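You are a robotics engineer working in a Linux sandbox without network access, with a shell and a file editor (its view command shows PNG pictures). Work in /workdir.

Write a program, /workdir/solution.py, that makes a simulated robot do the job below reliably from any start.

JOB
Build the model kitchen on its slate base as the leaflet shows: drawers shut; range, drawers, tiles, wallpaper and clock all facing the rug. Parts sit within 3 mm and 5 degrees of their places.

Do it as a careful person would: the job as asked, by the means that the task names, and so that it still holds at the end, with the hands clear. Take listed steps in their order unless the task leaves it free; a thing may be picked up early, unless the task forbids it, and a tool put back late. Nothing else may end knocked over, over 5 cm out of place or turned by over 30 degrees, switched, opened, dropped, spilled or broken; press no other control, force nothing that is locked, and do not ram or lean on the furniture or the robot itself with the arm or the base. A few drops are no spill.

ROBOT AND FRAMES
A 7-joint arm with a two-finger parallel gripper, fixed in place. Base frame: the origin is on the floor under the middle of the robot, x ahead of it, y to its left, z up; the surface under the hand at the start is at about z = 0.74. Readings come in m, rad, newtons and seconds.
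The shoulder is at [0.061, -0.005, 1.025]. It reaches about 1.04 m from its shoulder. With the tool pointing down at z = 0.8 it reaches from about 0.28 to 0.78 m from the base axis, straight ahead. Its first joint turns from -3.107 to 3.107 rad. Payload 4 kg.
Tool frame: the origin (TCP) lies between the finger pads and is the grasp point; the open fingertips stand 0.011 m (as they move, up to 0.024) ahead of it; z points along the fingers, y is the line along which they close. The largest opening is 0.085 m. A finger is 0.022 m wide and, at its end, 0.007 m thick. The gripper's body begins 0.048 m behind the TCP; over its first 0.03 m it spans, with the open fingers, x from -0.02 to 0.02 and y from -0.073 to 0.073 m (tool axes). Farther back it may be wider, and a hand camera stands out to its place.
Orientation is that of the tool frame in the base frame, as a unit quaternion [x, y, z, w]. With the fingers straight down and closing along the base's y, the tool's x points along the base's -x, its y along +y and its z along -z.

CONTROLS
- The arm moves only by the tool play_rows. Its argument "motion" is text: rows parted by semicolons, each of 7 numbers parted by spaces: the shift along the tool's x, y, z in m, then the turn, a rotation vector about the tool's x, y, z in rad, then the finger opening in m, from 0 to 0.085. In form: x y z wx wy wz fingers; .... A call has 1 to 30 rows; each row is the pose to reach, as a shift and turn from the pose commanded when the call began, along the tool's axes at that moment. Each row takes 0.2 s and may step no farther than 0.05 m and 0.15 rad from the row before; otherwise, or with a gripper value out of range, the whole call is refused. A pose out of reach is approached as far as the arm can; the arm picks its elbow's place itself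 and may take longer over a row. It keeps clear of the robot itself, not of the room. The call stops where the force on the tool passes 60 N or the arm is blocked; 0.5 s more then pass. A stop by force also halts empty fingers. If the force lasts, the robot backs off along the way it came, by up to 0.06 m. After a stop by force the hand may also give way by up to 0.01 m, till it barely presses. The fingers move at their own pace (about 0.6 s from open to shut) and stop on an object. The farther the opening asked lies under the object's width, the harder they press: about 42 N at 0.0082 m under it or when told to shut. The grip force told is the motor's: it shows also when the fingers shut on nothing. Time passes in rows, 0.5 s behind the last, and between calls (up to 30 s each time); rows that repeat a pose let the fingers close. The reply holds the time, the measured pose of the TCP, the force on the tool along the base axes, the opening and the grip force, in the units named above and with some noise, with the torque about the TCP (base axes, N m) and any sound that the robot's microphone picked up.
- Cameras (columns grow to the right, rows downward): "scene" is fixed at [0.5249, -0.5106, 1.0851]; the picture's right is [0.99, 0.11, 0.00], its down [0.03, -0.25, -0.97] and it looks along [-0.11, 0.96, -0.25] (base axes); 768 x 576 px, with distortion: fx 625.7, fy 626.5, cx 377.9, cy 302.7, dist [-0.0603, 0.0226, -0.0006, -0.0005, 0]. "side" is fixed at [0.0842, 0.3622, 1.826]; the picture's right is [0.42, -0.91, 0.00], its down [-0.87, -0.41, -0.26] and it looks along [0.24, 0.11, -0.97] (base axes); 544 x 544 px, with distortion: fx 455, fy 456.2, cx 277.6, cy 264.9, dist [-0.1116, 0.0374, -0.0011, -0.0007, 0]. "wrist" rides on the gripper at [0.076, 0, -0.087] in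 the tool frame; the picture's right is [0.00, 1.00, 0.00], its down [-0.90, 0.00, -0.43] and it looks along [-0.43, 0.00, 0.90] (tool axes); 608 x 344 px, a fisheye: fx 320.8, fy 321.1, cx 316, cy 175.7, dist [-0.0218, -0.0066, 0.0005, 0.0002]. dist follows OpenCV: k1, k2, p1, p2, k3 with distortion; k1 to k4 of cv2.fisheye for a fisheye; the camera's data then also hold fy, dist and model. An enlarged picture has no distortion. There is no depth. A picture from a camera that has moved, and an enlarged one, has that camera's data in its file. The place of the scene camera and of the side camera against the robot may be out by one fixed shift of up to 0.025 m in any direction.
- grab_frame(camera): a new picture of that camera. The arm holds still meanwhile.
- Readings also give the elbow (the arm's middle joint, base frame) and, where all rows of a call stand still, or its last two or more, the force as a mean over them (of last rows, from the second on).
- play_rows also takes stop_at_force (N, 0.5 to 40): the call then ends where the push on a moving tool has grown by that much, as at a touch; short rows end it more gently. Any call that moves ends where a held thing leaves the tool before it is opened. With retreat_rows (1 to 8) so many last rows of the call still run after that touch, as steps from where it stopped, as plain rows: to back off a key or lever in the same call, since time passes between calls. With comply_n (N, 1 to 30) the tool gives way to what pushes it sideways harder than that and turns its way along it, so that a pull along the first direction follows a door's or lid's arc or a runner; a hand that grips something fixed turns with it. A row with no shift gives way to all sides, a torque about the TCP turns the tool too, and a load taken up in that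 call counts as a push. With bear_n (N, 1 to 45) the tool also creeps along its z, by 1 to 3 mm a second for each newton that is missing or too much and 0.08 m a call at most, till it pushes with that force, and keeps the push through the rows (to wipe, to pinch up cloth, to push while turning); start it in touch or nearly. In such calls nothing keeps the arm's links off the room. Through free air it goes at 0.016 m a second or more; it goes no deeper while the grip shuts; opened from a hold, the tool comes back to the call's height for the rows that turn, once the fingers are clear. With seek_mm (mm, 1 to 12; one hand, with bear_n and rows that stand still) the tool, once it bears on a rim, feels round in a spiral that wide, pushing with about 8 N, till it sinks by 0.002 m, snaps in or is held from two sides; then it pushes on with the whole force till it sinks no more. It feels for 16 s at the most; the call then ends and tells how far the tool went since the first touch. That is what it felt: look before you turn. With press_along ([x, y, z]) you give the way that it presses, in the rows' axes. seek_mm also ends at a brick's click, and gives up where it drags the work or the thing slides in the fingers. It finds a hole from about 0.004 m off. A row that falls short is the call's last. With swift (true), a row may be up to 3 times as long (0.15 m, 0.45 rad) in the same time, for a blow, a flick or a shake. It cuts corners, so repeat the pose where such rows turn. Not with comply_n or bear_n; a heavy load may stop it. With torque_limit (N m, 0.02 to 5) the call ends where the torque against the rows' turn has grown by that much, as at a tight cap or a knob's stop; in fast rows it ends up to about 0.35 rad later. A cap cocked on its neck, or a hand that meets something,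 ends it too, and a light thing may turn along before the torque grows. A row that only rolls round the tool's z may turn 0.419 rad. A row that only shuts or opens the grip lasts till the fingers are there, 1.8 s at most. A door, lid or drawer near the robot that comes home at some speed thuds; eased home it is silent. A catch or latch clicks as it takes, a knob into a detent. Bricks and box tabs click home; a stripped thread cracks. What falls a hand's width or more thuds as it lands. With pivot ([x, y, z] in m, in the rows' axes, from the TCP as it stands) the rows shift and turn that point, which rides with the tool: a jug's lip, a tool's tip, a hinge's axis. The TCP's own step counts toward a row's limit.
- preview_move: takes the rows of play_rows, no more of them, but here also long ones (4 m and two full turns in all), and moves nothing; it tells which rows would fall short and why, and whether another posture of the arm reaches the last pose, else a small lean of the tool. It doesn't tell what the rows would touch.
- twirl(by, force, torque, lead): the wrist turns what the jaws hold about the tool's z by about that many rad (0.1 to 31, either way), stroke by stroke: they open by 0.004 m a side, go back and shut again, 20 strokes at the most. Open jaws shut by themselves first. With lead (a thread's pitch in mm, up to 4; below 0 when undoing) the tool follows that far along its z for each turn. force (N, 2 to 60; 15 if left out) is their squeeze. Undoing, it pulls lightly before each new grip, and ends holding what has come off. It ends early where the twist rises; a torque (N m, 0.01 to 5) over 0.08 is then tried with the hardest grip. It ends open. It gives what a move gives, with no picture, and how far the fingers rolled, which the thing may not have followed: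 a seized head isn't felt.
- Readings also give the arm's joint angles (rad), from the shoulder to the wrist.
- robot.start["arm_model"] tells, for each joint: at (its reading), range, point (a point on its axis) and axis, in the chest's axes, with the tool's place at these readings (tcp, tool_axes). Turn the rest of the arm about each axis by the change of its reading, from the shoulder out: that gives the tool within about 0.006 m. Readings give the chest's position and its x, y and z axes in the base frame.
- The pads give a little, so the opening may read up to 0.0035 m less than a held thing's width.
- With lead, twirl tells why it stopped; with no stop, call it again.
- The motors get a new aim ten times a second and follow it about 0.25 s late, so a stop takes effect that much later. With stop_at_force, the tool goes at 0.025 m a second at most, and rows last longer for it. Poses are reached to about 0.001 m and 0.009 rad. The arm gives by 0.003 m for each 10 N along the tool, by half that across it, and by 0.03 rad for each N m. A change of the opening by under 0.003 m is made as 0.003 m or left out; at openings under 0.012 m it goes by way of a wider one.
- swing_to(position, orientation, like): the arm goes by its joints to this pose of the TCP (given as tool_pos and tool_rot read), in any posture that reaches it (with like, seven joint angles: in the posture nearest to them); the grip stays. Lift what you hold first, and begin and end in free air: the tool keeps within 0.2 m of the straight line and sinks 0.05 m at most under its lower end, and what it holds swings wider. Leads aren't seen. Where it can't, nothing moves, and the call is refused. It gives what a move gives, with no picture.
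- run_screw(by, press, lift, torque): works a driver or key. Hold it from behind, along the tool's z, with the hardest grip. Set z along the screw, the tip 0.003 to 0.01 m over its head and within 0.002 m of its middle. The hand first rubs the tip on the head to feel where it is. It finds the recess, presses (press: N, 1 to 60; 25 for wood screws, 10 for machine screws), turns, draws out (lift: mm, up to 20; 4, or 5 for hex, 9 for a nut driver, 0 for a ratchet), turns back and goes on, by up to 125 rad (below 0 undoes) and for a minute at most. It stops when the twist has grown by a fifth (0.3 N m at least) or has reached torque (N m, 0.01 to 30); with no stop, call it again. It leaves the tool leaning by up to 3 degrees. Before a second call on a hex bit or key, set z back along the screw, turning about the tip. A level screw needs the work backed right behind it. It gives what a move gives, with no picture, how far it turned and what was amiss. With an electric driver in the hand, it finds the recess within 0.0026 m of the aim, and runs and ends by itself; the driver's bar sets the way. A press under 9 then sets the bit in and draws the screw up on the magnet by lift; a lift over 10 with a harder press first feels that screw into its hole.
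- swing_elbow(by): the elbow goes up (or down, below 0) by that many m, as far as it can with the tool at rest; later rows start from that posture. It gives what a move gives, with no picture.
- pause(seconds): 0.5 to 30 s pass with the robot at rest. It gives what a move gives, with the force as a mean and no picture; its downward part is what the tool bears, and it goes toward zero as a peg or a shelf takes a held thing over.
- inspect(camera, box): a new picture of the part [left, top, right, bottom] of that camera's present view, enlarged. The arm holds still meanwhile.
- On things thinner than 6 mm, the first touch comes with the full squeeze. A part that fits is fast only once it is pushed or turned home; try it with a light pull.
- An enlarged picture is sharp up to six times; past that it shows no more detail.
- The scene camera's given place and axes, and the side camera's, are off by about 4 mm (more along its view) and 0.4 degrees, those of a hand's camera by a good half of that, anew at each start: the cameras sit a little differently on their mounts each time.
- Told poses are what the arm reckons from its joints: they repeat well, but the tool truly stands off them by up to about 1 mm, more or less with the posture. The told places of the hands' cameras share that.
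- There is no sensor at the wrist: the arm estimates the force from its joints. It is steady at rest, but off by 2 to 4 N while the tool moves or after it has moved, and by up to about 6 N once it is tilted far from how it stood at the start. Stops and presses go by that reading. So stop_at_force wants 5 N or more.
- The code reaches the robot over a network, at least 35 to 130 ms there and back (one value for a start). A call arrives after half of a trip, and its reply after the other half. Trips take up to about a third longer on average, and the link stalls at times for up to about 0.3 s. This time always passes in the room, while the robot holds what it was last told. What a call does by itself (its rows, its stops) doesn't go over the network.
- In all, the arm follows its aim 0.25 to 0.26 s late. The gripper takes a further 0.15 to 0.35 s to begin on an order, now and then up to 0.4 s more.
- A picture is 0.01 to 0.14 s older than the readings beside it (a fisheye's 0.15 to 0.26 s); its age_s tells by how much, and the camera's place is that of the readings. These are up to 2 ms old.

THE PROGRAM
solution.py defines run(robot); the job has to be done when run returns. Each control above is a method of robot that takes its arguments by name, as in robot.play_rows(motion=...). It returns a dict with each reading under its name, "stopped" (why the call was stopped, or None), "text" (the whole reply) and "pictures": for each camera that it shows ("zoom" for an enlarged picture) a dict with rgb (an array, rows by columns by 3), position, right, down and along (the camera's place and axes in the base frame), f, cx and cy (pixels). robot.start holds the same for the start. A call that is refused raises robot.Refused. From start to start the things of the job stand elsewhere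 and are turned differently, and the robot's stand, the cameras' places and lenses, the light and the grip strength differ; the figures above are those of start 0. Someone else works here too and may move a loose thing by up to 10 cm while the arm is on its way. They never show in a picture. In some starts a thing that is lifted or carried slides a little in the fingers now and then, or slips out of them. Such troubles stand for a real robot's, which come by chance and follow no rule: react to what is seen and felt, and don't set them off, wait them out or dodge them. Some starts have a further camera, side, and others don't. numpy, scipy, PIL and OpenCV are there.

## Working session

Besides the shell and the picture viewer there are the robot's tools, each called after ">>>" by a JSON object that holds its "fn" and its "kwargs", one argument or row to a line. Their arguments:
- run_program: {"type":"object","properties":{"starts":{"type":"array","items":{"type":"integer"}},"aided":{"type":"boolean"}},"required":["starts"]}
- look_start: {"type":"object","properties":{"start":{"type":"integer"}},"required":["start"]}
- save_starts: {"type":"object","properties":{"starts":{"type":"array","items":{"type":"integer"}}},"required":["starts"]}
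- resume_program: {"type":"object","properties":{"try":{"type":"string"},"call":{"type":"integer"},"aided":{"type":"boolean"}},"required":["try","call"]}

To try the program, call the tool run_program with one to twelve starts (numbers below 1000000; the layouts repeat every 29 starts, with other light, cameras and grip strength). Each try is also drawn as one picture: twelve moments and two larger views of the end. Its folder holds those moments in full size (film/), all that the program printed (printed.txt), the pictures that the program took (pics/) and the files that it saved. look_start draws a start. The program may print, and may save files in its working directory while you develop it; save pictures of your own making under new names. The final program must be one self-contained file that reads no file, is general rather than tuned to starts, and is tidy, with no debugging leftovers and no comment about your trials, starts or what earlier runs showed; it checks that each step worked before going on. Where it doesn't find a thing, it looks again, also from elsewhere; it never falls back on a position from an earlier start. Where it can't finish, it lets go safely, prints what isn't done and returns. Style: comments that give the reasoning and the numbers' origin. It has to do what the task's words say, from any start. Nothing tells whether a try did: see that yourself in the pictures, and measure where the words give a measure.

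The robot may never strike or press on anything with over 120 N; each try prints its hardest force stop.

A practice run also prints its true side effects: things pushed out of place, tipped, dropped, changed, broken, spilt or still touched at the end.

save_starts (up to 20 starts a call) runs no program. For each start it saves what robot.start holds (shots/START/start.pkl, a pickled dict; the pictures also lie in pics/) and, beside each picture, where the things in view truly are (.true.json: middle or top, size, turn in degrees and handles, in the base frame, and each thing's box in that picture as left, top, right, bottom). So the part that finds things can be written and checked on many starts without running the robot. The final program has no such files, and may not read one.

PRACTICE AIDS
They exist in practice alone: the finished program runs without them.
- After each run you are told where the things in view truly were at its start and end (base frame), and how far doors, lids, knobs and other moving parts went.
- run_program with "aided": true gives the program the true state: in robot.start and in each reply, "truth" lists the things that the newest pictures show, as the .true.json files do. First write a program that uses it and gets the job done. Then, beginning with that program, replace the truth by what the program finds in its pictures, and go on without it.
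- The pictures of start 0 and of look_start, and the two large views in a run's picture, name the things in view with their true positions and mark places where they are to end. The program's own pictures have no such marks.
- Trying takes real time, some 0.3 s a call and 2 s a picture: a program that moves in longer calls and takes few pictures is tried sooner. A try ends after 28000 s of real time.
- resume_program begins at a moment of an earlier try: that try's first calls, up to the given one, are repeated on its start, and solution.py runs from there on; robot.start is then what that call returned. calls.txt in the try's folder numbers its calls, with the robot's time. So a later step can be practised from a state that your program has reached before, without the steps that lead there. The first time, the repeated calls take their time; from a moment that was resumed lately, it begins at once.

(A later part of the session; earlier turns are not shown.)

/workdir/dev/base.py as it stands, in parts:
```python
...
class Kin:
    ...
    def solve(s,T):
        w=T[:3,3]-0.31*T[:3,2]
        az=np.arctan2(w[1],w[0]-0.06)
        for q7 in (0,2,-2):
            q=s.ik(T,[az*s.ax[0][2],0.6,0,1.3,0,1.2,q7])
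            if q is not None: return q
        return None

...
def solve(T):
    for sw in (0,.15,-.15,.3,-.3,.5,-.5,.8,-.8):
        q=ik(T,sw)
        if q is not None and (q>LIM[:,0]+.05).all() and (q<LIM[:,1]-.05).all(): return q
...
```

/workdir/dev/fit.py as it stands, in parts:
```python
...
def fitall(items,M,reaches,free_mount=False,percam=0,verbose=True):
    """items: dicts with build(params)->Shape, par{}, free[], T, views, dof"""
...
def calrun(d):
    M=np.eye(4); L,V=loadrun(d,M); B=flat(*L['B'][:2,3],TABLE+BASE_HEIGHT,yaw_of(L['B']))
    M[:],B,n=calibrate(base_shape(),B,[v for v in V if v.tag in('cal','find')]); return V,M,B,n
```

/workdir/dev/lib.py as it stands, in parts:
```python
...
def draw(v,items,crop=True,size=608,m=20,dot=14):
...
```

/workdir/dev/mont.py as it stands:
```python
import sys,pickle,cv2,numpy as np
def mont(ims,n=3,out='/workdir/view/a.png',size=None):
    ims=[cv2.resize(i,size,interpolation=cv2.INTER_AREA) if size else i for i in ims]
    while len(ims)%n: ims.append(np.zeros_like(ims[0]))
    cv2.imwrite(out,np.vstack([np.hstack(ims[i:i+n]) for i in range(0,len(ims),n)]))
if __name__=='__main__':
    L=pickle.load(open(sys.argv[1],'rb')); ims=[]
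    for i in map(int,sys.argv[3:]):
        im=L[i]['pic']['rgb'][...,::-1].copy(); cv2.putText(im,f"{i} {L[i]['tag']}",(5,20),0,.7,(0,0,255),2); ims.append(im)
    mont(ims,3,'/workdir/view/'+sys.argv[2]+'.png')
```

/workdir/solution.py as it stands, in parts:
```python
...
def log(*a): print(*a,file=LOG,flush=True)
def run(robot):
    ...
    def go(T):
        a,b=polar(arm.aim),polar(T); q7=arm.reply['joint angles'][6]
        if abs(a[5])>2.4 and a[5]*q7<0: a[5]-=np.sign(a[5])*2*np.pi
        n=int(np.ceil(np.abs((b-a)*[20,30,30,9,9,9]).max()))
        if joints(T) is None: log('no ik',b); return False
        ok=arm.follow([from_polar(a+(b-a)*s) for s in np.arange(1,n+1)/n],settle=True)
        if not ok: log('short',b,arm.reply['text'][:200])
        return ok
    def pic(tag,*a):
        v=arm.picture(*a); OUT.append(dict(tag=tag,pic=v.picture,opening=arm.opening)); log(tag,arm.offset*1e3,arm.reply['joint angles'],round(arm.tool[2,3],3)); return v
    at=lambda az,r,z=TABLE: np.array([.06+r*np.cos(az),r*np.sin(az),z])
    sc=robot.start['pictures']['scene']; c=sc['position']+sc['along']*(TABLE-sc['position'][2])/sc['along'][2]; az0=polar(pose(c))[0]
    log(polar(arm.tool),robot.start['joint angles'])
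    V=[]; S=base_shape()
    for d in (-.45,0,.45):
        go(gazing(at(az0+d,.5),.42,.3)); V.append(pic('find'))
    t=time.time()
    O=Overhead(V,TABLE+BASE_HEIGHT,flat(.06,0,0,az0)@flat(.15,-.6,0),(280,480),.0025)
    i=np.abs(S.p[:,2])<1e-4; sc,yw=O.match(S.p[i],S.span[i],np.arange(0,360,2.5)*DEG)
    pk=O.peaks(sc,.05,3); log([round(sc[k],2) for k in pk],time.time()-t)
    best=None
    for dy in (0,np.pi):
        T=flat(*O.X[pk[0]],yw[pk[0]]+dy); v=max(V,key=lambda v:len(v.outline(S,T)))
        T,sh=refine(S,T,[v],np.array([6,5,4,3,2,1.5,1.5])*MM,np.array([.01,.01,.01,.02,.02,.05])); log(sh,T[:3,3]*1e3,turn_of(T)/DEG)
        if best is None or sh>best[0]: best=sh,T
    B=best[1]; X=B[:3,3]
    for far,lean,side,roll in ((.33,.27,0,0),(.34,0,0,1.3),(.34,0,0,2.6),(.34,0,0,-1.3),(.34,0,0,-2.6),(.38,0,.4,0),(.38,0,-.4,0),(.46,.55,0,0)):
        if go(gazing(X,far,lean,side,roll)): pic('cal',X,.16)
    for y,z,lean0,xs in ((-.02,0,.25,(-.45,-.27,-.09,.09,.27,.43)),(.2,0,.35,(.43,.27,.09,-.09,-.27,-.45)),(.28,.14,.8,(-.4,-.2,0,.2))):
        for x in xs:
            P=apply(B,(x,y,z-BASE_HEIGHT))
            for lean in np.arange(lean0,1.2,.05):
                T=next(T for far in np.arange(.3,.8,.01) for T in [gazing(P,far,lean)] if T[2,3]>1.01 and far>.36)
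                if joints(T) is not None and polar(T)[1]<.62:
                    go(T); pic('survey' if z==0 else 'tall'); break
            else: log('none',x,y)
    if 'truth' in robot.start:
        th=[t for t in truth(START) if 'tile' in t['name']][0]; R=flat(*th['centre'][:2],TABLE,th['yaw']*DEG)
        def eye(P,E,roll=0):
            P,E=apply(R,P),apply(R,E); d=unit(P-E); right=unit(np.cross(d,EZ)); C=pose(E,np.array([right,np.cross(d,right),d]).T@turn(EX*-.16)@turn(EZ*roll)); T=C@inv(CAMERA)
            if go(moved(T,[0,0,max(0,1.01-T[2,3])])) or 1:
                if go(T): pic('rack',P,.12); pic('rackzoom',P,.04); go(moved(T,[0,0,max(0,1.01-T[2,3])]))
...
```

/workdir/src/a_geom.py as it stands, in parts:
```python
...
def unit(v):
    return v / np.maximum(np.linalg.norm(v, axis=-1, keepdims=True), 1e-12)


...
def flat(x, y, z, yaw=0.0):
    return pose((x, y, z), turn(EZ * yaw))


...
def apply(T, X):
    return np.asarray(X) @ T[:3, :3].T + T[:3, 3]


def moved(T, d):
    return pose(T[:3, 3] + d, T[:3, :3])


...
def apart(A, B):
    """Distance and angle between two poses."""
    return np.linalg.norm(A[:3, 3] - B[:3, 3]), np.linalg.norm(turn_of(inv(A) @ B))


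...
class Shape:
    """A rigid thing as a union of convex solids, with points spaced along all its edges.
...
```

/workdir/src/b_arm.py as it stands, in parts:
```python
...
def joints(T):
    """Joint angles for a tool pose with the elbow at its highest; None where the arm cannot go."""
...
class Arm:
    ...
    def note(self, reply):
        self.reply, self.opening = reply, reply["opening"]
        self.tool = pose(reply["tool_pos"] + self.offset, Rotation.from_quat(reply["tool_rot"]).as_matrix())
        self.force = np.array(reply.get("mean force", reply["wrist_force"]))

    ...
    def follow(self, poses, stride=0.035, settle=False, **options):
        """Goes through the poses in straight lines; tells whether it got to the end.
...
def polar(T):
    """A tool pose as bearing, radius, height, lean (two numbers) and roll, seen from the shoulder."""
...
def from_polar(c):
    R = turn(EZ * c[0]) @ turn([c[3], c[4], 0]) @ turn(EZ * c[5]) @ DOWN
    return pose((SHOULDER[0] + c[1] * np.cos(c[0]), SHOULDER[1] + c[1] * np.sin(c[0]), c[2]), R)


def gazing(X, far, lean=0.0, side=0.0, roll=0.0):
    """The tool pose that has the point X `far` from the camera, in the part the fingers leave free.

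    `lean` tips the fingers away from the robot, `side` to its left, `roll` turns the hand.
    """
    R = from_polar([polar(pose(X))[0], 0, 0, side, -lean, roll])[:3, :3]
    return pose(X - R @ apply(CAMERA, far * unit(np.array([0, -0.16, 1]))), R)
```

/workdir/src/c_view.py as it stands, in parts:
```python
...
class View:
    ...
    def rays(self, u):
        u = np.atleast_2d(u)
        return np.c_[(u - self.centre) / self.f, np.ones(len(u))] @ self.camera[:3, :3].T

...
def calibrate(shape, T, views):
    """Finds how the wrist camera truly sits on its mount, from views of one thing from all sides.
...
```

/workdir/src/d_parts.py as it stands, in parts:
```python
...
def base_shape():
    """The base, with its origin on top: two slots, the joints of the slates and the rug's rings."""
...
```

View /workdir/view/a.png

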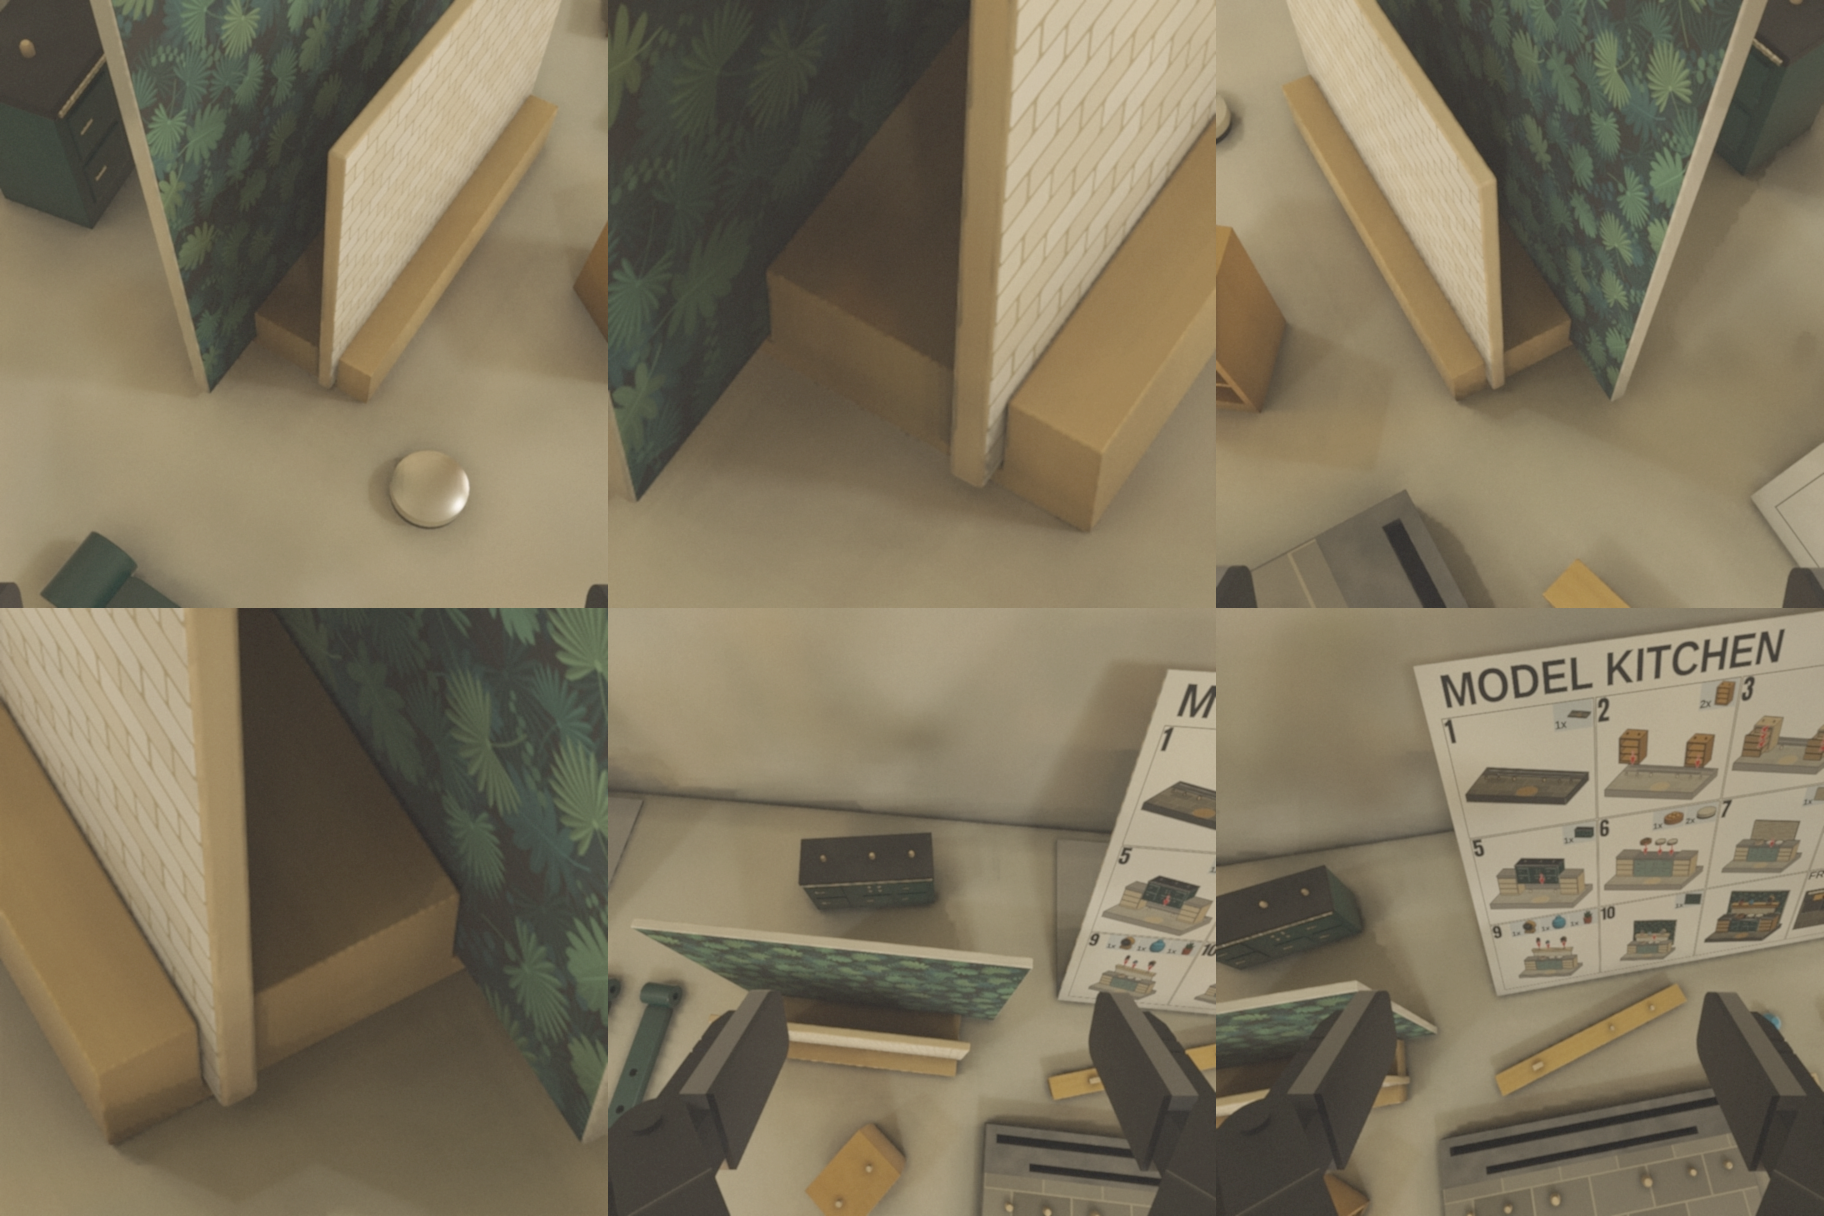

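```bash
cd /workdir && cat > dev/m5.py <<'EOF'
exec(open('/workdir/dev/fit.py').read())
V,M,B,n=calrun('runs/014_start1')
def hit(v,u,z):
    d=v.rays(np.array(u,float)); return (v.eye+d*((z-v.eye[2])/d[:,2])[:,None])
def tri(*obs):
    A=np.zeros((3,3));b=np.zeros(3)
    for v,u in obs:
        d=unit(v.rays(np.array(u,float))[0]); P=np.eye(3)-np.outer(d,d); A+=P;b+=P@v.eye
    return np.linalg.solve(A,b)
def shear(c,k): c=c.copy(); c[:,1]+=k*(c[:,2]-5)/200; return c
def rack(l,h,y0,y1,y2,y3,tw,tt,th,tz,tl,ww,wt,wh,wy,wl,tx,wx,wz):
    return Shape([box(-l/2,l/2,y0,y1,0,h),box(-l/2,l/2,y2,y3,0,h),shear(box(tx-tw/2,tx+tw/2,-tt/2,tt/2,tz,th),tl),shear(box(wx-ww/2,wx+ww/2,wy-wt/2,wy+wt/2,wz,wh),wl)],step=3)
it=dict(build=rack,par=dict(l=180,h=20,y0=-18,y1=-4,y2=4,y3=38,tw=190,tt=6,th=136,tz=5,tl=0,ww=250,wt=7,wh=201,wy=42,wl=7,tx=0,wx=0,wz=5),free=[],T=flat(.378,.501,.74,-45*DEG),views=[V[i] for i in (22,24,25,26,27,17,18)],dof=[0,1,5])
fitall([it],M,[3,2,1.5],verbose=False); it['free']='l h y0 y1 y3 tw tt th tz tl ww wt wh wy wl tx wx wz'.split()
fitall([it],M,[3,3,2,2,1.5,1.5,1,1,.7,.7],percam=2)
mont([draw(V[i],[(it['shape'],it['T'])],False,size=500) for i in (24,25,27)])
a=tri((V[22],(1168-608,670-608)),(V[23],(1414-1216,665-608))); b=tri((V[22],(1058-608,998-608)),(V[23],(1497-1216,995-608)))
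print('leaflet TL,BL',a*1e3,b*1e3,np.linalg.norm(a-b)*1e3, hit(V[22],[[1058-608,998-608],[1058-608,841-608],[1110-608,833-608],[640-608,794-608]],.742)*1e3)
print(apply(inv(B),hit(V[22],[[1058-608,841-608],[1110-608,833-608],[640-608,794-608]],.742))*1e3,apply(inv(B),[a,b])*1e3)
EOF
python dev/m5.py
```

```text
rms 0.13071473517314874 inl 0.7128132360519192 mount [-1.27 -0.96  0.42] [-0.04  0.26 -0.19]
rack [379.21 501.4  740.  ] -45.31 {'l': 179.21, 'h': 23.9, 'y0': -18.54, 'y1': -2.99, 'y3': 38.49, 'tw': 188.97, 'tt': 5.75, 'th': 136.84, 'tz': 6.42, 'tl': 0.82, 'ww': 247.52, 'wt': 7.1, 'wh': 198.85, 'wy': 42.48, 'wl': 5.5, 'tx': -0.48, 'wx': -0.55, 'wz': 6.18}
leaflet TL,BL [ 666.35  522.41 1004.2 ] [560.74 414.66 746.09] 298.96805383202036 [[562.38 414.79 742.  ]
 [695.08 548.7  742.  ]
 [751.39 516.96 742.  ]
 [338.69 926.23 742.  ]]
[[ -66.57  387.89  -19.75]
 [  -4.27  405.16  -19.75]
 [-585.49  403.66  -19.75]] [[-68.35 348.98 242.45]
 [-67.07 198.12 -15.66]]
```

View /workdir/view/a.png

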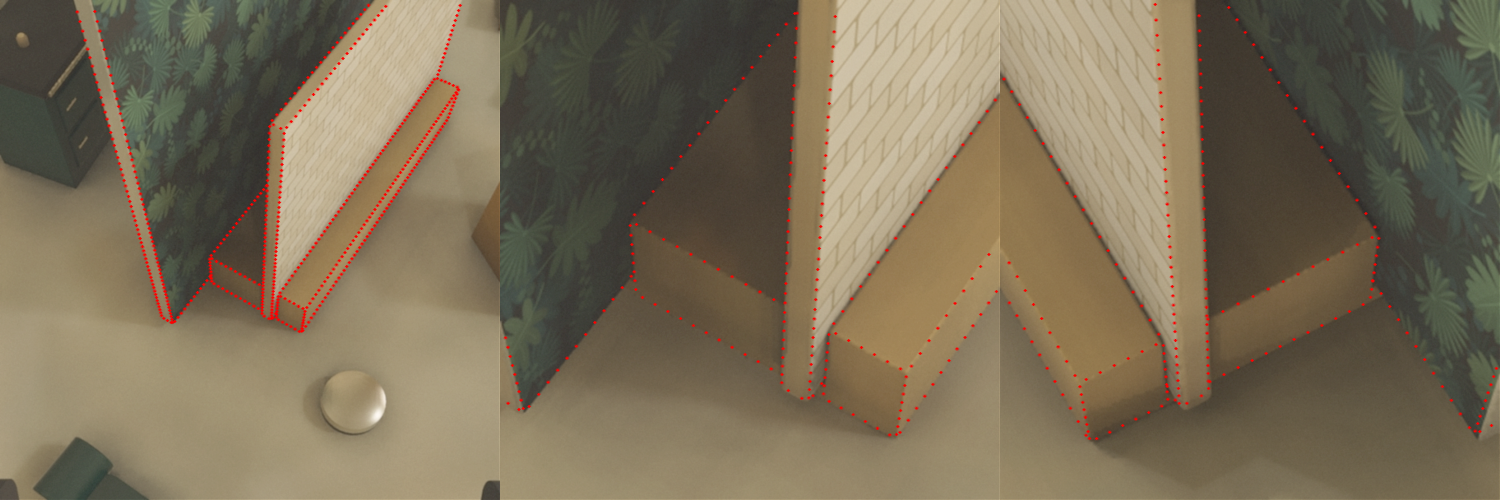

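```bash
cd /workdir
python - <<'EOF'
s=open('solution.py').read()
s=s.replace("        return ok\n","""        if abs(arm.reply['joint angles'][2])>.55:
            q=arm.reply['joint angles']; t=arm.reply['time_s']; A=arm.tool; arm.note(robot.swing_elbow(by=.2)); log('elbow',q,arm.reply['joint angles'],round(arm.reply['time_s']-t,1),np.round(apart(A,arm.tool),4))
        return ok
""")
s=s.replace("    V=[]; S=base_shape()\n","""    V=[]; S=base_shape()
    arm.follow([moved(arm.aim,[0,0,1.1-arm.aim[2,3]])]); T=from_polar([az0,.48,1.1,0,-.3,0])
    arm.note(robot.swing_to(position=T[:3,3].tolist(),orientation=Rotation.from_matrix(T[:3,:3]).as_quat().tolist(),like=joints(T).tolist())); arm.aim=T; log('swung',arm.reply['joint angles'],apart(T,arm.tool),arm.reply['time_s'])
""")
s=s.replace("gazing(at(az0+d,.5),.42,.3)","gazing(at(az0+d,.53),.4,.25)").replace("(6,5","(6,5").replace("np.array([6,5,4,3,2,1.5,1.5])*MM","(6,5,4,3,2,1.5,1.5)")
s=s.replace(",(.46,.55,0,0)","")
s=s.replace("np.arange(lean0,1.2,.05)","sorted(np.arange(0,1.2,.05),key=lambda l:abs(l-lean0))").replace("polar(T)[1]<.62:","polar(T)[1]<.62 and joints(T)[1]>.1:")
s=s.replace("(-.4,-.2,0,.2)","(-.42,-.22,0,.22)")
open('solution.py','w').write(s)
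EOF
```

```text
(no output)
```

>>> {"fn": "run_program", "kwargs": {
  "starts": [23,11,16,13,5,12,10,7]
}}

```text
start 23: the program ran to its end; ended at 90 s after 56 calls; force stops 0; side effects: none; picture: runs/015_start23/film.png
truly, at the start (base frame, m): model range middle [0.295, 0.383, 0.778], turned 25.0 degrees; model hotplate lid middle [0.181, 0.322, 0.746], turned -123.0 degrees; model hotplate lid middle [0.273, 0.518, 0.746], turned 83.0 degrees; model scone board middle [0.581, 0.035, 0.749], turned -31.0 degrees; model unit carcass middle [0.574, 0.6, 0.776], turned -144.0 degrees; model worktop middle [0.365, 0.144, 0.744], turned -142.0 degrees; model drawer middle [0.606, -0.1, 0.749], turned 44.0 degrees; model drawer middle [0.483, 0.029, 0.749], turned 170.0 degrees; model drawer middle [0.682, 0.125, 0.749], turned 59.0 degrees; model unit carcass middle [0.281, 0.241, 0.776], turned 51.0 degrees; model worktop middle [0.177, 0.477, 0.744], turned 133.0 degrees; model drawer middle [0.551, -0.049, 0.749], turned -24.0 degrees; model drawer middle [0.814, 0.044, 0.749], turned 95.0 degrees; model drawer middle [0.663, 0.005, 0.749], turned -50.0 degrees; model tile panel middle [0.392, 0.504, 0.81], turned -34.0 degrees; model wallpaper wall middle [0.417, 0.541, 0.843], turned -34.0 degrees
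truly, at the end (base frame, m): model range middle [0.295, 0.383, 0.778], turned 25.0 degrees; model hotplate lid middle [0.181, 0.322, 0.746], turned -123.0 degrees; model hotplate lid middle [0.273, 0.518, 0.746], turned 83.0 degrees; model scone board middle [0.581, 0.035, 0.749], turned -31.0 degrees; model unit carcass middle [0.574, 0.6, 0.776], turned -144.0 degrees; model worktop middle [0.365, 0.144, 0.744], turned -142.0 degrees; model drawer middle [0.606, -0.1, 0.749], turned 44.0 degrees; model drawer middle [0.483, 0.029, 0.749], turned 170.0 degrees; model drawer middle [0.682, 0.125, 0.749], turned 59.0 degrees; model unit carcass middle [0.281, 0.241, 0.776], turned 51.0 degrees; model worktop middle [0.177, 0.477, 0.744], turned 133.0 degrees; model drawer middle [0.551, -0.049, 0.749], turned -24.0 degrees; model drawer middle [0.814, 0.044, 0.749], turned 95.0 degrees; model drawer middle [0.663, 0.005, 0.749], turned -50.0 degrees; model tile panel middle [0.392, 0.504, 0.81], turned -34.0 degrees; model wallpaper wall middle [0.417, 0.541, 0.843], turned -34.0 degrees

start 11: the program ran to its end; ended at 75 s after 46 calls; force stops 0; side effects: none; picture: runs/015_start11/film.png
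truly, at the start (base frame, m): model range middle [0.029, 0.604, 0.778], turned -31.0 degrees; model hotplate lid middle [0.35, 0.575, 0.746], turned 143.0 degrees; model hotplate lid middle [0.167, 0.672, 0.746], turned 16.0 degrees; model scone board middle [0.691, 0.321, 0.749], turned -15.0 degrees; model unit carcass middle [0.203, 0.595, 0.776], turned -61.0 degrees; model worktop middle [0.145, 0.5, 0.744], turned -45.0 degrees; model drawer middle [0.474, 0.193, 0.749], turned -134.0 degrees; model drawer middle [0.572, 0.138, 0.749], turned -169.0 degrees; model drawer middle [0.636, 0.269, 0.749], turned -34.0 degrees; model unit carcass middle [0.271, 0.506, 0.776], turned -54.0 degrees; model worktop middle [0.316, 0.329, 0.744], turned -148.0 degrees; model drawer middle [0.39, 0.233, 0.749], turned 59.0 degrees; model drawer middle [0.608, 0.027, 0.749], turned 45.0 degrees; model drawer middle [0.551, 0.248, 0.749], turned -143.0 degrees; model tile panel middle [0.343, 0.726, 0.81], turned -55.0 degrees; model wallpaper wall middle [0.379, 0.751, 0.843], turned -55.0 degrees
truly, at the end (base frame, m): model range middle [0.029, 0.604, 0.778], turned -31.0 degrees; model hotplate lid middle [0.35, 0.575, 0.746], turned 143.0 degrees; model hotplate lid middle [0.167, 0.672, 0.746], turned 16.0 degrees; model scone board middle [0.691, 0.321, 0.749], turned -15.0 degrees; model unit carcass middle [0.203, 0.595, 0.776], turned -61.0 degrees; model worktop middle [0.145, 0.5, 0.744], turned -45.0 degrees; model drawer middle [0.474, 0.193, 0.749], turned -134.0 degrees; model drawer middle [0.572, 0.138, 0.749], turned -169.0 degrees; model drawer middle [0.636, 0.269, 0.749], turned -34.0 degrees; model unit carcass middle [0.271, 0.506, 0.776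], turned -54.0 degrees; model worktop middle [0.316, 0.329, 0.744], turned -148.0 degrees; model drawer middle [0.39, 0.233, 0.749], turned 59.0 degrees; model drawer middle [0.608, 0.027, 0.749], turned 45.0 degrees; model drawer middle [0.551, 0.248, 0.749], turned -143.0 degrees; model tile panel middle [0.343, 0.726, 0.81], turned -55.0 degrees; model wallpaper wall middle [0.379, 0.751, 0.843], turned -55.0 degrees

start 16: the program ran to its end; ended at 73 s after 46 calls; force stops 0; side effects: none; picture: runs/015_start16/film.png
truly, at the start (base frame, m): model range middle [0.234, 0.692, 0.778], turned -44.0 degrees; model hotplate lid middle [-0.014, 0.677, 0.746], turned -121.0 degrees; model hotplate lid middle [0.113, 0.742, 0.746], turned -94.0 degrees; model scone board middle [0.663, 0.209, 0.749], turned -62.0 degrees; model unit carcass middle [0.187, 0.601, 0.776], turned -53.0 degrees; model worktop middle [0.044, 0.614, 0.744], turned 88.0 degrees; model drawer middle [0.471, 0.304, 0.749], turned 145.0 degrees; model drawer middle [0.33, 0.312, 0.749], turned -177.0 degrees; model drawer middle [0.544, 0.389, 0.749], turned 83.0 degrees; model unit carcass middle [0.24, 0.402, 0.776], turned 56.0 degrees; model worktop middle [0.181, 0.463, 0.744], turned -143.0 degrees; model drawer middle [0.55, 0.122, 0.749], turned 167.0 degrees; model drawer middle [0.512, 0.213, 0.749], turned 23.0 degrees; model drawer middle [0.687, 0.347, 0.749], turned -64.0 degrees; model tile panel middle [0.241, 0.786, 0.81], turned -41.0 degrees; model wallpaper wall middle [0.271, 0.819, 0.843], turned -41.0 degrees
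truly, at the end (base frame, m): model range middle [0.234, 0.692, 0.778], turned -44.0 degrees; model hotplate lid middle [-0.014, 0.677, 0.746], turned -121.0 degrees; model hotplate lid middle [0.113, 0.742, 0.746], turned -94.0 degrees; model scone board middle [0.663, 0.209, 0.749], turned -62.0 degrees; model unit carcass middle [0.187, 0.601, 0.776], turned -53.0 degrees; model worktop middle [0.044, 0.614, 0.744], turned 88.0 degrees; model drawer middle [0.471, 0.304, 0.749], turned 145.0 degrees; model drawer middle [0.33, 0.312, 0.749], turned -177.0 degrees; model drawer middle [0.544, 0.389, 0.749], turned 83.0 degrees; model unit carcass middle [0.24, 0.402, 0.776], turned 56.0 degrees; model worktop middle [0.181, 0.463, 0.744], turned -143.0 degrees; model drawer middle [0.55, 0.122, 0.749], turned 167.0 degrees; model drawer middle [0.512, 0.213, 0.749], turned 23.0 degrees; model drawer middle [0.687, 0.347, 0.749], turned -64.0 degrees; model tile panel middle [0.241, 0.786, 0.81], turned -41.0 degrees; model wallpaper wall middle [0.271, 0.819, 0.843], turned -41.0 degrees

start 13: the program ran to its end; ended at 82 s after 52 calls; force stops 0; side effects: none; picture: runs/015_start13/film.png
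truly, at the start (base frame, m): model range middle [0.173, 0.613, 0.778], turned -41.0 degrees; model hotplate lid middle [0.129, 0.744, 0.746], turned -80.0 degrees; model hotplate lid middle [0.155, 0.506, 0.746], turned -175.0 degrees; model scone board middle [0.52, 0.305, 0.749], turned 140.0 degrees; model unit carcass middle [0.039, 0.658, 0.776], turned -35.0 degrees; model worktop middle [0.065, 0.519, 0.744], turned -137.0 degrees; model drawer middle [0.399, 0.186, 0.749], turned 64.0 degrees; model drawer middle [0.321, 0.248, 0.749], turned 46.0 degrees; model drawer middle [0.512, 0.206, 0.749], turned -39.0 degrees; model unit carcass middle [0.387, 0.776, 0.776], turned -44.0 degrees; model worktop middle [0.218, 0.356, 0.744], turned 147.0 degrees; model drawer middle [0.529, 0.085, 0.749], turned 36.0 degrees; model drawer middle [0.645, 0.162, 0.749], turned 50.0 degrees; model drawer middle [0.602, 0.277, 0.749], turned 50.0 degrees; model tile panel middle [0.261, 0.683, 0.81], turned -42.0 degrees; model wallpaper wall middle [0.291, 0.716, 0.843], turned -42.0 degrees
truly, at the end (base frame, m): model range middle [0.173, 0.613, 0.778], turned -41.0 degrees; model hotplate lid middle [0.129, 0.744, 0.746], turned -80.0 degrees; model hotplate lid middle [0.155, 0.506, 0.746], turned -175.0 degrees; model scone board middle [0.52, 0.305, 0.749], turned 140.0 degrees; model unit carcass middle [0.039, 0.658, 0.776], turned -35.0 degrees; model worktop middle [0.065, 0.519, 0.744], turned -137.0 degrees; model drawer middle [0.399, 0.186, 0.749], turned 64.0 degrees; model drawer middle [0.321, 0.248, 0.749], turned 46.0 degrees; model drawer middle [0.512, 0.206, 0.749], turned -39.0 degrees; model unit carcass middle [0.387, 0.776, 0.776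], turned -44.0 degrees; model worktop middle [0.218, 0.356, 0.744], turned 147.0 degrees; model drawer middle [0.529, 0.085, 0.749], turned 36.0 degrees; model drawer middle [0.645, 0.162, 0.749], turned 50.0 degrees; model drawer middle [0.602, 0.277, 0.749], turned 50.0 degrees; model tile panel middle [0.261, 0.683, 0.81], turned -42.0 degrees; model wallpaper wall middle [0.291, 0.716, 0.843], turned -42.0 degrees

start 5: the program ran to its end; ended at 78 s after 49 calls; force stops 0; side effects: none; picture: runs/015_start5/film.png
truly, at the start (base frame, m): model range middle [0.433, 0.762, 0.778], turned -32.0 degrees; model hotplate lid middle [0.075, 0.517, 0.746], turned 118.0 degrees; model hotplate lid middle [0.173, 0.36, 0.746], turned 86.0 degrees; model scone board middle [0.63, 0.273, 0.749], turned -39.0 degrees; model unit carcass middle [0.283, 0.289, 0.776], turned -71.0 degrees; model worktop middle [0.098, 0.6, 0.744], turned -163.0 degrees; model drawer middle [0.557, 0.235, 0.749], turned -174.0 degrees; model drawer middle [0.657, 0.191, 0.749], turned 146.0 degrees; model drawer middle [0.357, 0.211, 0.749], turned 43.0 degrees; model unit carcass middle [0.192, 0.455, 0.776], turned -171.0 degrees; model worktop middle [0.247, 0.568, 0.744], turned 106.0 degrees; model drawer middle [0.476, 0.132, 0.749], turned -27.0 degrees; model drawer middle [0.642, 0.088, 0.749], turned -126.0 degrees; model drawer middle [0.717, 0.143, 0.749], turned -47.0 degrees; model tile panel middle [0.329, 0.622, 0.81], turned -47.0 degrees; model wallpaper wall middle [0.362, 0.653, 0.843], turned -47.0 degrees
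truly, at the end (base frame, m): model range middle [0.433, 0.762, 0.778], turned -32.0 degrees; model hotplate lid middle [0.075, 0.517, 0.746], turned 118.0 degrees; model hotplate lid middle [0.173, 0.36, 0.746], turned 86.0 degrees; model scone board middle [0.63, 0.273, 0.749], turned -39.0 degrees; model unit carcass middle [0.283, 0.289, 0.776], turned -71.0 degrees; model worktop middle [0.098, 0.6, 0.744], turned -163.0 degrees; model drawer middle [0.557, 0.235, 0.749], turned -174.0 degrees; model drawer middle [0.657, 0.191, 0.749], turned 146.0 degrees; model drawer middle [0.357, 0.211, 0.749], turned 43.0 degrees; model unit carcass middle [0.192, 0.455, 0.776], turned -171.0 degrees; model worktop middle [0.247, 0.568, 0.744], turned 106.0 degrees; model drawer middle [0.476, 0.132, 0.749], turned -27.0 degrees; model drawer middle [0.642, 0.088, 0.749], turned -126.0 degrees; model drawer middle [0.717, 0.143, 0.749], turned -47.0 degrees; model tile panel middle [0.329, 0.622, 0.81], turned -47.0 degrees; model wallpaper wall middle [0.362, 0.653, 0.843], turned -47.0 degrees

start 12: the program ran to its end; ended at 80 s after 50 calls; force stops 0; side effects: none; picture: runs/015_start12/film.png
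truly, at the start (base frame, m): model range middle [0.254, 0.575, 0.778], turned -51.0 degrees; model hotplate lid middle [0.072, 0.5, 0.746], turned 162.0 degrees; model hotplate lid middle [0.073, 0.624, 0.746], turned -110.0 degrees; model scone board middle [0.516, 0.096, 0.749], turned -21.0 degrees; model unit carcass middle [0.179, 0.543, 0.776], turned -43.0 degrees; model worktop middle [0.148, 0.466, 0.744], turned 20.0 degrees; model drawer middle [0.378, 0.193, 0.749], turned 30.0 degrees; model drawer middle [0.682, 0.108, 0.749], turned -173.0 degrees; model drawer middle [0.837, 0.251, 0.749], turned 102.0 degrees; model unit carcass middle [0.241, 0.485, 0.776], turned -43.0 degrees; model worktop middle [0.206, 0.356, 0.744], turned -15.0 degrees; model drawer middle [0.598, 0.295, 0.749], turned 76.0 degrees; model drawer middle [0.539, 0.176, 0.749], turned -76.0 degrees; model drawer middle [0.567, 0.015, 0.749], turned -162.0 degrees; model tile panel middle [0.284, 0.663, 0.81], turned -38.0 degrees; model wallpaper wall middle [0.312, 0.698, 0.843], turned -38.0 degrees
truly, at the end (base frame, m): model range middle [0.254, 0.575, 0.778], turned -51.0 degrees; model hotplate lid middle [0.072, 0.5, 0.746], turned 162.0 degrees; model hotplate lid middle [0.073, 0.624, 0.746], turned -110.0 degrees; model scone board middle [0.516, 0.096, 0.749], turned -21.0 degrees; model unit carcass middle [0.179, 0.543, 0.776], turned -43.0 degrees; model worktop middle [0.148, 0.466, 0.744], turned 20.0 degrees; model drawer middle [0.378, 0.193, 0.749], turned 30.0 degrees; model drawer middle [0.682, 0.108, 0.749], turned -173.0 degrees; model drawer middle [0.837, 0.251, 0.749], turned 102.0 degrees; model unit carcass middle [0.241, 0.485, 0.776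], turned -43.0 degrees; model worktop middle [0.206, 0.356, 0.744], turned -15.0 degrees; model drawer middle [0.598, 0.295, 0.749], turned 76.0 degrees; model drawer middle [0.539, 0.176, 0.749], turned -76.0 degrees; model drawer middle [0.567, 0.015, 0.749], turned -162.0 degrees; model tile panel middle [0.284, 0.663, 0.81], turned -38.0 degrees; model wallpaper wall middle [0.312, 0.698, 0.843], turned -38.0 degrees

start 10: the program ran to its end; ended at 92 s after 57 calls; force stops 0; side effects: none; picture: runs/015_start10/film.png
truly, at the start (base frame, m): model range middle [0.488, 0.26, 0.778], turned -86.0 degrees; model hotplate lid middle [0.422, 0.304, 0.746], turned -65.0 degrees; model hotplate lid middle [0.591, 0.45, 0.746], turned 95.0 degrees; model scone board middle [0.448, -0.165, 0.749], turned -71.0 degrees; model unit carcass middle [0.366, 0.449, 0.776], turned 8.0 degrees; model worktop middle [0.451, 0.42, 0.744], turned 74.0 degrees; model drawer middle [0.374, -0.145, 0.749], turned 178.0 degrees; model drawer middle [0.476, -0.272, 0.749], turned -73.0 degrees; model drawer middle [0.347, 0.095, 0.749], turned -180.0 degrees; model unit carcass middle [0.778, 0.202, 0.776], turned 100.0 degrees; model worktop middle [0.349, 0.277, 0.744], turned 76.0 degrees; model drawer middle [0.362, -0.236, 0.749], turned -73.0 degrees; model drawer middle [0.4, -0.367, 0.749], turned 41.0 degrees; model drawer middle [0.634, -0.284, 0.749], turned -113.0 degrees; model tile panel middle [0.583, 0.293, 0.81], turned -96.0 degrees; model wallpaper wall middle [0.627, 0.288, 0.843], turned -96.0 degrees
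truly, at the end (base frame, m): model range middle [0.488, 0.26, 0.778], turned -86.0 degrees; model hotplate lid middle [0.422, 0.304, 0.746], turned -65.0 degrees; model hotplate lid middle [0.591, 0.45, 0.746], turned 95.0 degrees; model scone board middle [0.448, -0.165, 0.749], turned -71.0 degrees; model unit carcass middle [0.366, 0.449, 0.776], turned 8.0 degrees; model worktop middle [0.451, 0.42, 0.744], turned 74.0 degrees; model drawer middle [0.374, -0.145, 0.749], turned 178.0 degrees; model drawer middle [0.476, -0.272, 0.749], turned -73.0 degrees; model drawer middle [0.347, 0.095, 0.749], turned -180.0 degrees; model unit carcass middle [0.778, 0.202, 0.776], turned 100.0 degrees; model worktop middle [0.349, 0.277, 0.744], turned 76.0 degrees; model drawer middle [0.362, -0.236, 0.749], turned -73.0 degrees; model drawer middle [0.4, -0.367, 0.749], turned 41.0 degrees; model drawer middle [0.634, -0.284, 0.749], turned -113.0 degrees; model tile panel middle [0.583, 0.293, 0.81], turned -96.0 degrees; model wallpaper wall middle [0.627, 0.288, 0.843], turned -96.0 degrees

start 7: the program ran to its end; ended at 80 s after 53 calls; force stops 0; side effects: none; picture: runs/015_start7/film.png
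truly, at the start (base frame, m): model range middle [0.149, 0.62, 0.778], turned -44.0 degrees; model hotplate lid middle [0.044, 0.577, 0.746], turned 139.0 degrees; model hotplate lid middle [0.316, 0.754, 0.746], turned 165.0 degrees; model scone board middle [0.56, 0.307, 0.749], turned -9.0 degrees; model unit carcass middle [0.121, 0.518, 0.776], turned 173.0 degrees; model worktop middle [0.045, 0.46, 0.744], turned 175.0 degrees; model drawer middle [0.434, 0.14, 0.749], turned 10.0 degrees; model drawer middle [0.468, 0.066, 0.749], turned -130.0 degrees; model drawer middle [0.469, 0.296, 0.749], turned 43.0 degrees; model unit carcass middle [0.113, 0.38, 0.776], turned -47.0 degrees; model worktop middle [-0.036, 0.533, 0.744], turned -151.0 degrees; model drawer middle [0.197, 0.304, 0.749], turned -168.0 degrees; model drawer middle [0.328, 0.174, 0.749], turned 147.0 degrees; model drawer middle [0.668, 0.244, 0.749], turned 74.0 degrees; model tile panel middle [0.179, 0.688, 0.81], turned -41.0 degrees; model wallpaper wall middle [0.209, 0.722, 0.843], turned -41.0 degrees
truly, at the end (base frame, m): model range middle [0.149, 0.62, 0.778], turned -44.0 degrees; model hotplate lid middle [0.044, 0.577, 0.746], turned 139.0 degrees; model hotplate lid middle [0.316, 0.754, 0.746], turned 165.0 degrees; model scone board middle [0.56, 0.307, 0.749], turned -9.0 degrees; model unit carcass middle [0.121, 0.518, 0.776], turned 173.0 degrees; model worktop middle [0.045, 0.46, 0.744], turned 175.0 degrees; model drawer middle [0.434, 0.14, 0.749], turned 10.0 degrees; model drawer middle [0.468, 0.066, 0.749], turned -130.0 degrees; model drawer middle [0.469, 0.296, 0.749], turned 43.0 degrees; model unit carcass middle [0.113, 0.38, 0.776], turned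 -47.0 degrees; model worktop middle [-0.036, 0.533, 0.744], turned -151.0 degrees; model drawer middle [0.197, 0.304, 0.749], turned -168.0 degrees; model drawer middle [0.328, 0.174, 0.749], turned 147.0 degrees; model drawer middle [0.668, 0.244, 0.749], turned 74.0 degrees; model tile panel middle [0.179, 0.688, 0.81], turned -41.0 degrees; model wallpaper wall middle [0.209, 0.722, 0.843], turned -41.0 degrees
```

```bash
cd /workdir && grep -h "^\(elbow\|swung\|short\|no\)" runs/015_start*/log.txt | cut -c1-170 | head -40
```

```text
swung [0.323, 0.187, -0.031, 1.52, 0.003, 1.138, -0.003] (np.float64(0.0005430151051975956), np.float64(0.004996785789559191)) 10.0
elbow [0.578, 0.342, 0.733, 1.679, -0.244, 1.21, -2.32] [0.419, 0.316, 0.508, 1.67, -0.164, 1.196, -2.405] 1.3 [0. 0.]
none -0.42 0.28
swung [0.665, 0.187, -0.08, 1.522, 0.021, 1.133, -0.017] (np.float64(0.0002332500915975958), np.float64(0.003532201841330112)) 8.8
elbow [0.51, 0.658, -0.648, 1.204, 0.382, 1.4, 2.307] [0.738, 0.583, -0.188, 1.216, 0.105, 1.353, 2.506] 1.7 [0. 0.]
elbow [1.141, 0.689, 0.724, 1.141, -0.438, 1.457, -0.965] [0.956, 0.637, 0.332, 1.129, -0.197, 1.405, -1.127] 1.6 [0. 0.]
elbow [1.136, 0.616, 0.623, 1.236, -0.351, 1.396, -2.316] [1.077, 0.599, 0.504, 1.234, -0.281, 1.379, -2.367] 1.1 [0. 0.]
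none 0.43 0.2
none -0.27 0.2
none -0.45 0.2
none -0.42 0.28
none -0.22 0.28
none 0 0.28
none 0.22 0.28
swung [1.199, 0.183, 0.03, 1.524, -0.005, 1.134, 0.007] (np.float64(0.0004930181057358132), np.float64(0.002352551574933175)) 7.3
elbow [1.276, 0.52, 0.768, 1.436, -0.361, 1.328, -2.26] [0.92, 0.452, 0.178, 1.422, -0.079, 1.272, -2.508] 1.9 [0. 0.]
elbow [1.225, 0.569, -0.572, 1.351, 0.412, 0.976, -0.291] [1.307, 0.539, -0.424, 1.354, 0.3, 0.953, -0.215] 1.2 [0. 0.]
none 0.43 0.2
none -0.45 0.2
none -0.42 0.28
none -0.22 0.28
none 0.22 0.28
swung [1.243, 0.182, 0.012, 1.527, -0.003, 1.131, 0.009] (np.float64(0.0006162272990906338), np.float64(0.002881365051497565)) 7.9
elbow [1.351, 0.524, 0.728, 1.422, -0.351, 1.325, -2.272] [0.972, 0.463, 0.103, 1.405, -0.051, 1.272, -2.532] 2.0 [0. 0.]
elbow [0.278, 0.777, -0.586, 0.988, 0.0, 1.553, 0.195] [0.428, 0.719, -0.22, 1.0, -0.237, 1.571, 0.346] 1.6 [0. 0.]
none -0.45 0.2
none -0.42 0.28
none -0.22 0.28
none 0.22 0.28
swung [1.333, 0.183, 0.028, 1.522, -0.005, 1.138, 0.003] (np.float64(0.00036253292808601027), np.float64(0.0031644848694803297)) 7.7
elbow [0.737, 0.654, -0.56, 1.169, 0.333, 1.407, 2.347] [0.806, 0.628, -0.415, 1.173, 0.241, 1.389, 2.41] 1.1 [0. 0.]
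elbow [1.381, 0.667, 0.782, 1.201, -0.456, 1.45, -2.253] [1.239, 0.613, 0.485, 1.197, -0.278, 1.398, -2.379] 1.5 [0. 0.]
none 0.43 0.2
none -0.27 0.2
none -0.45 0.2
none -0.42 0.28
none -0.22 0.28
none 0 0.28
none 0.22 0.28
swung [0.443, 0.185, 0.002, 1.522, -0.002, 1.136, 0.005] (np.float64(0.00018963655988396902), np.float64(0.0018810059151602417)) 9.1
```

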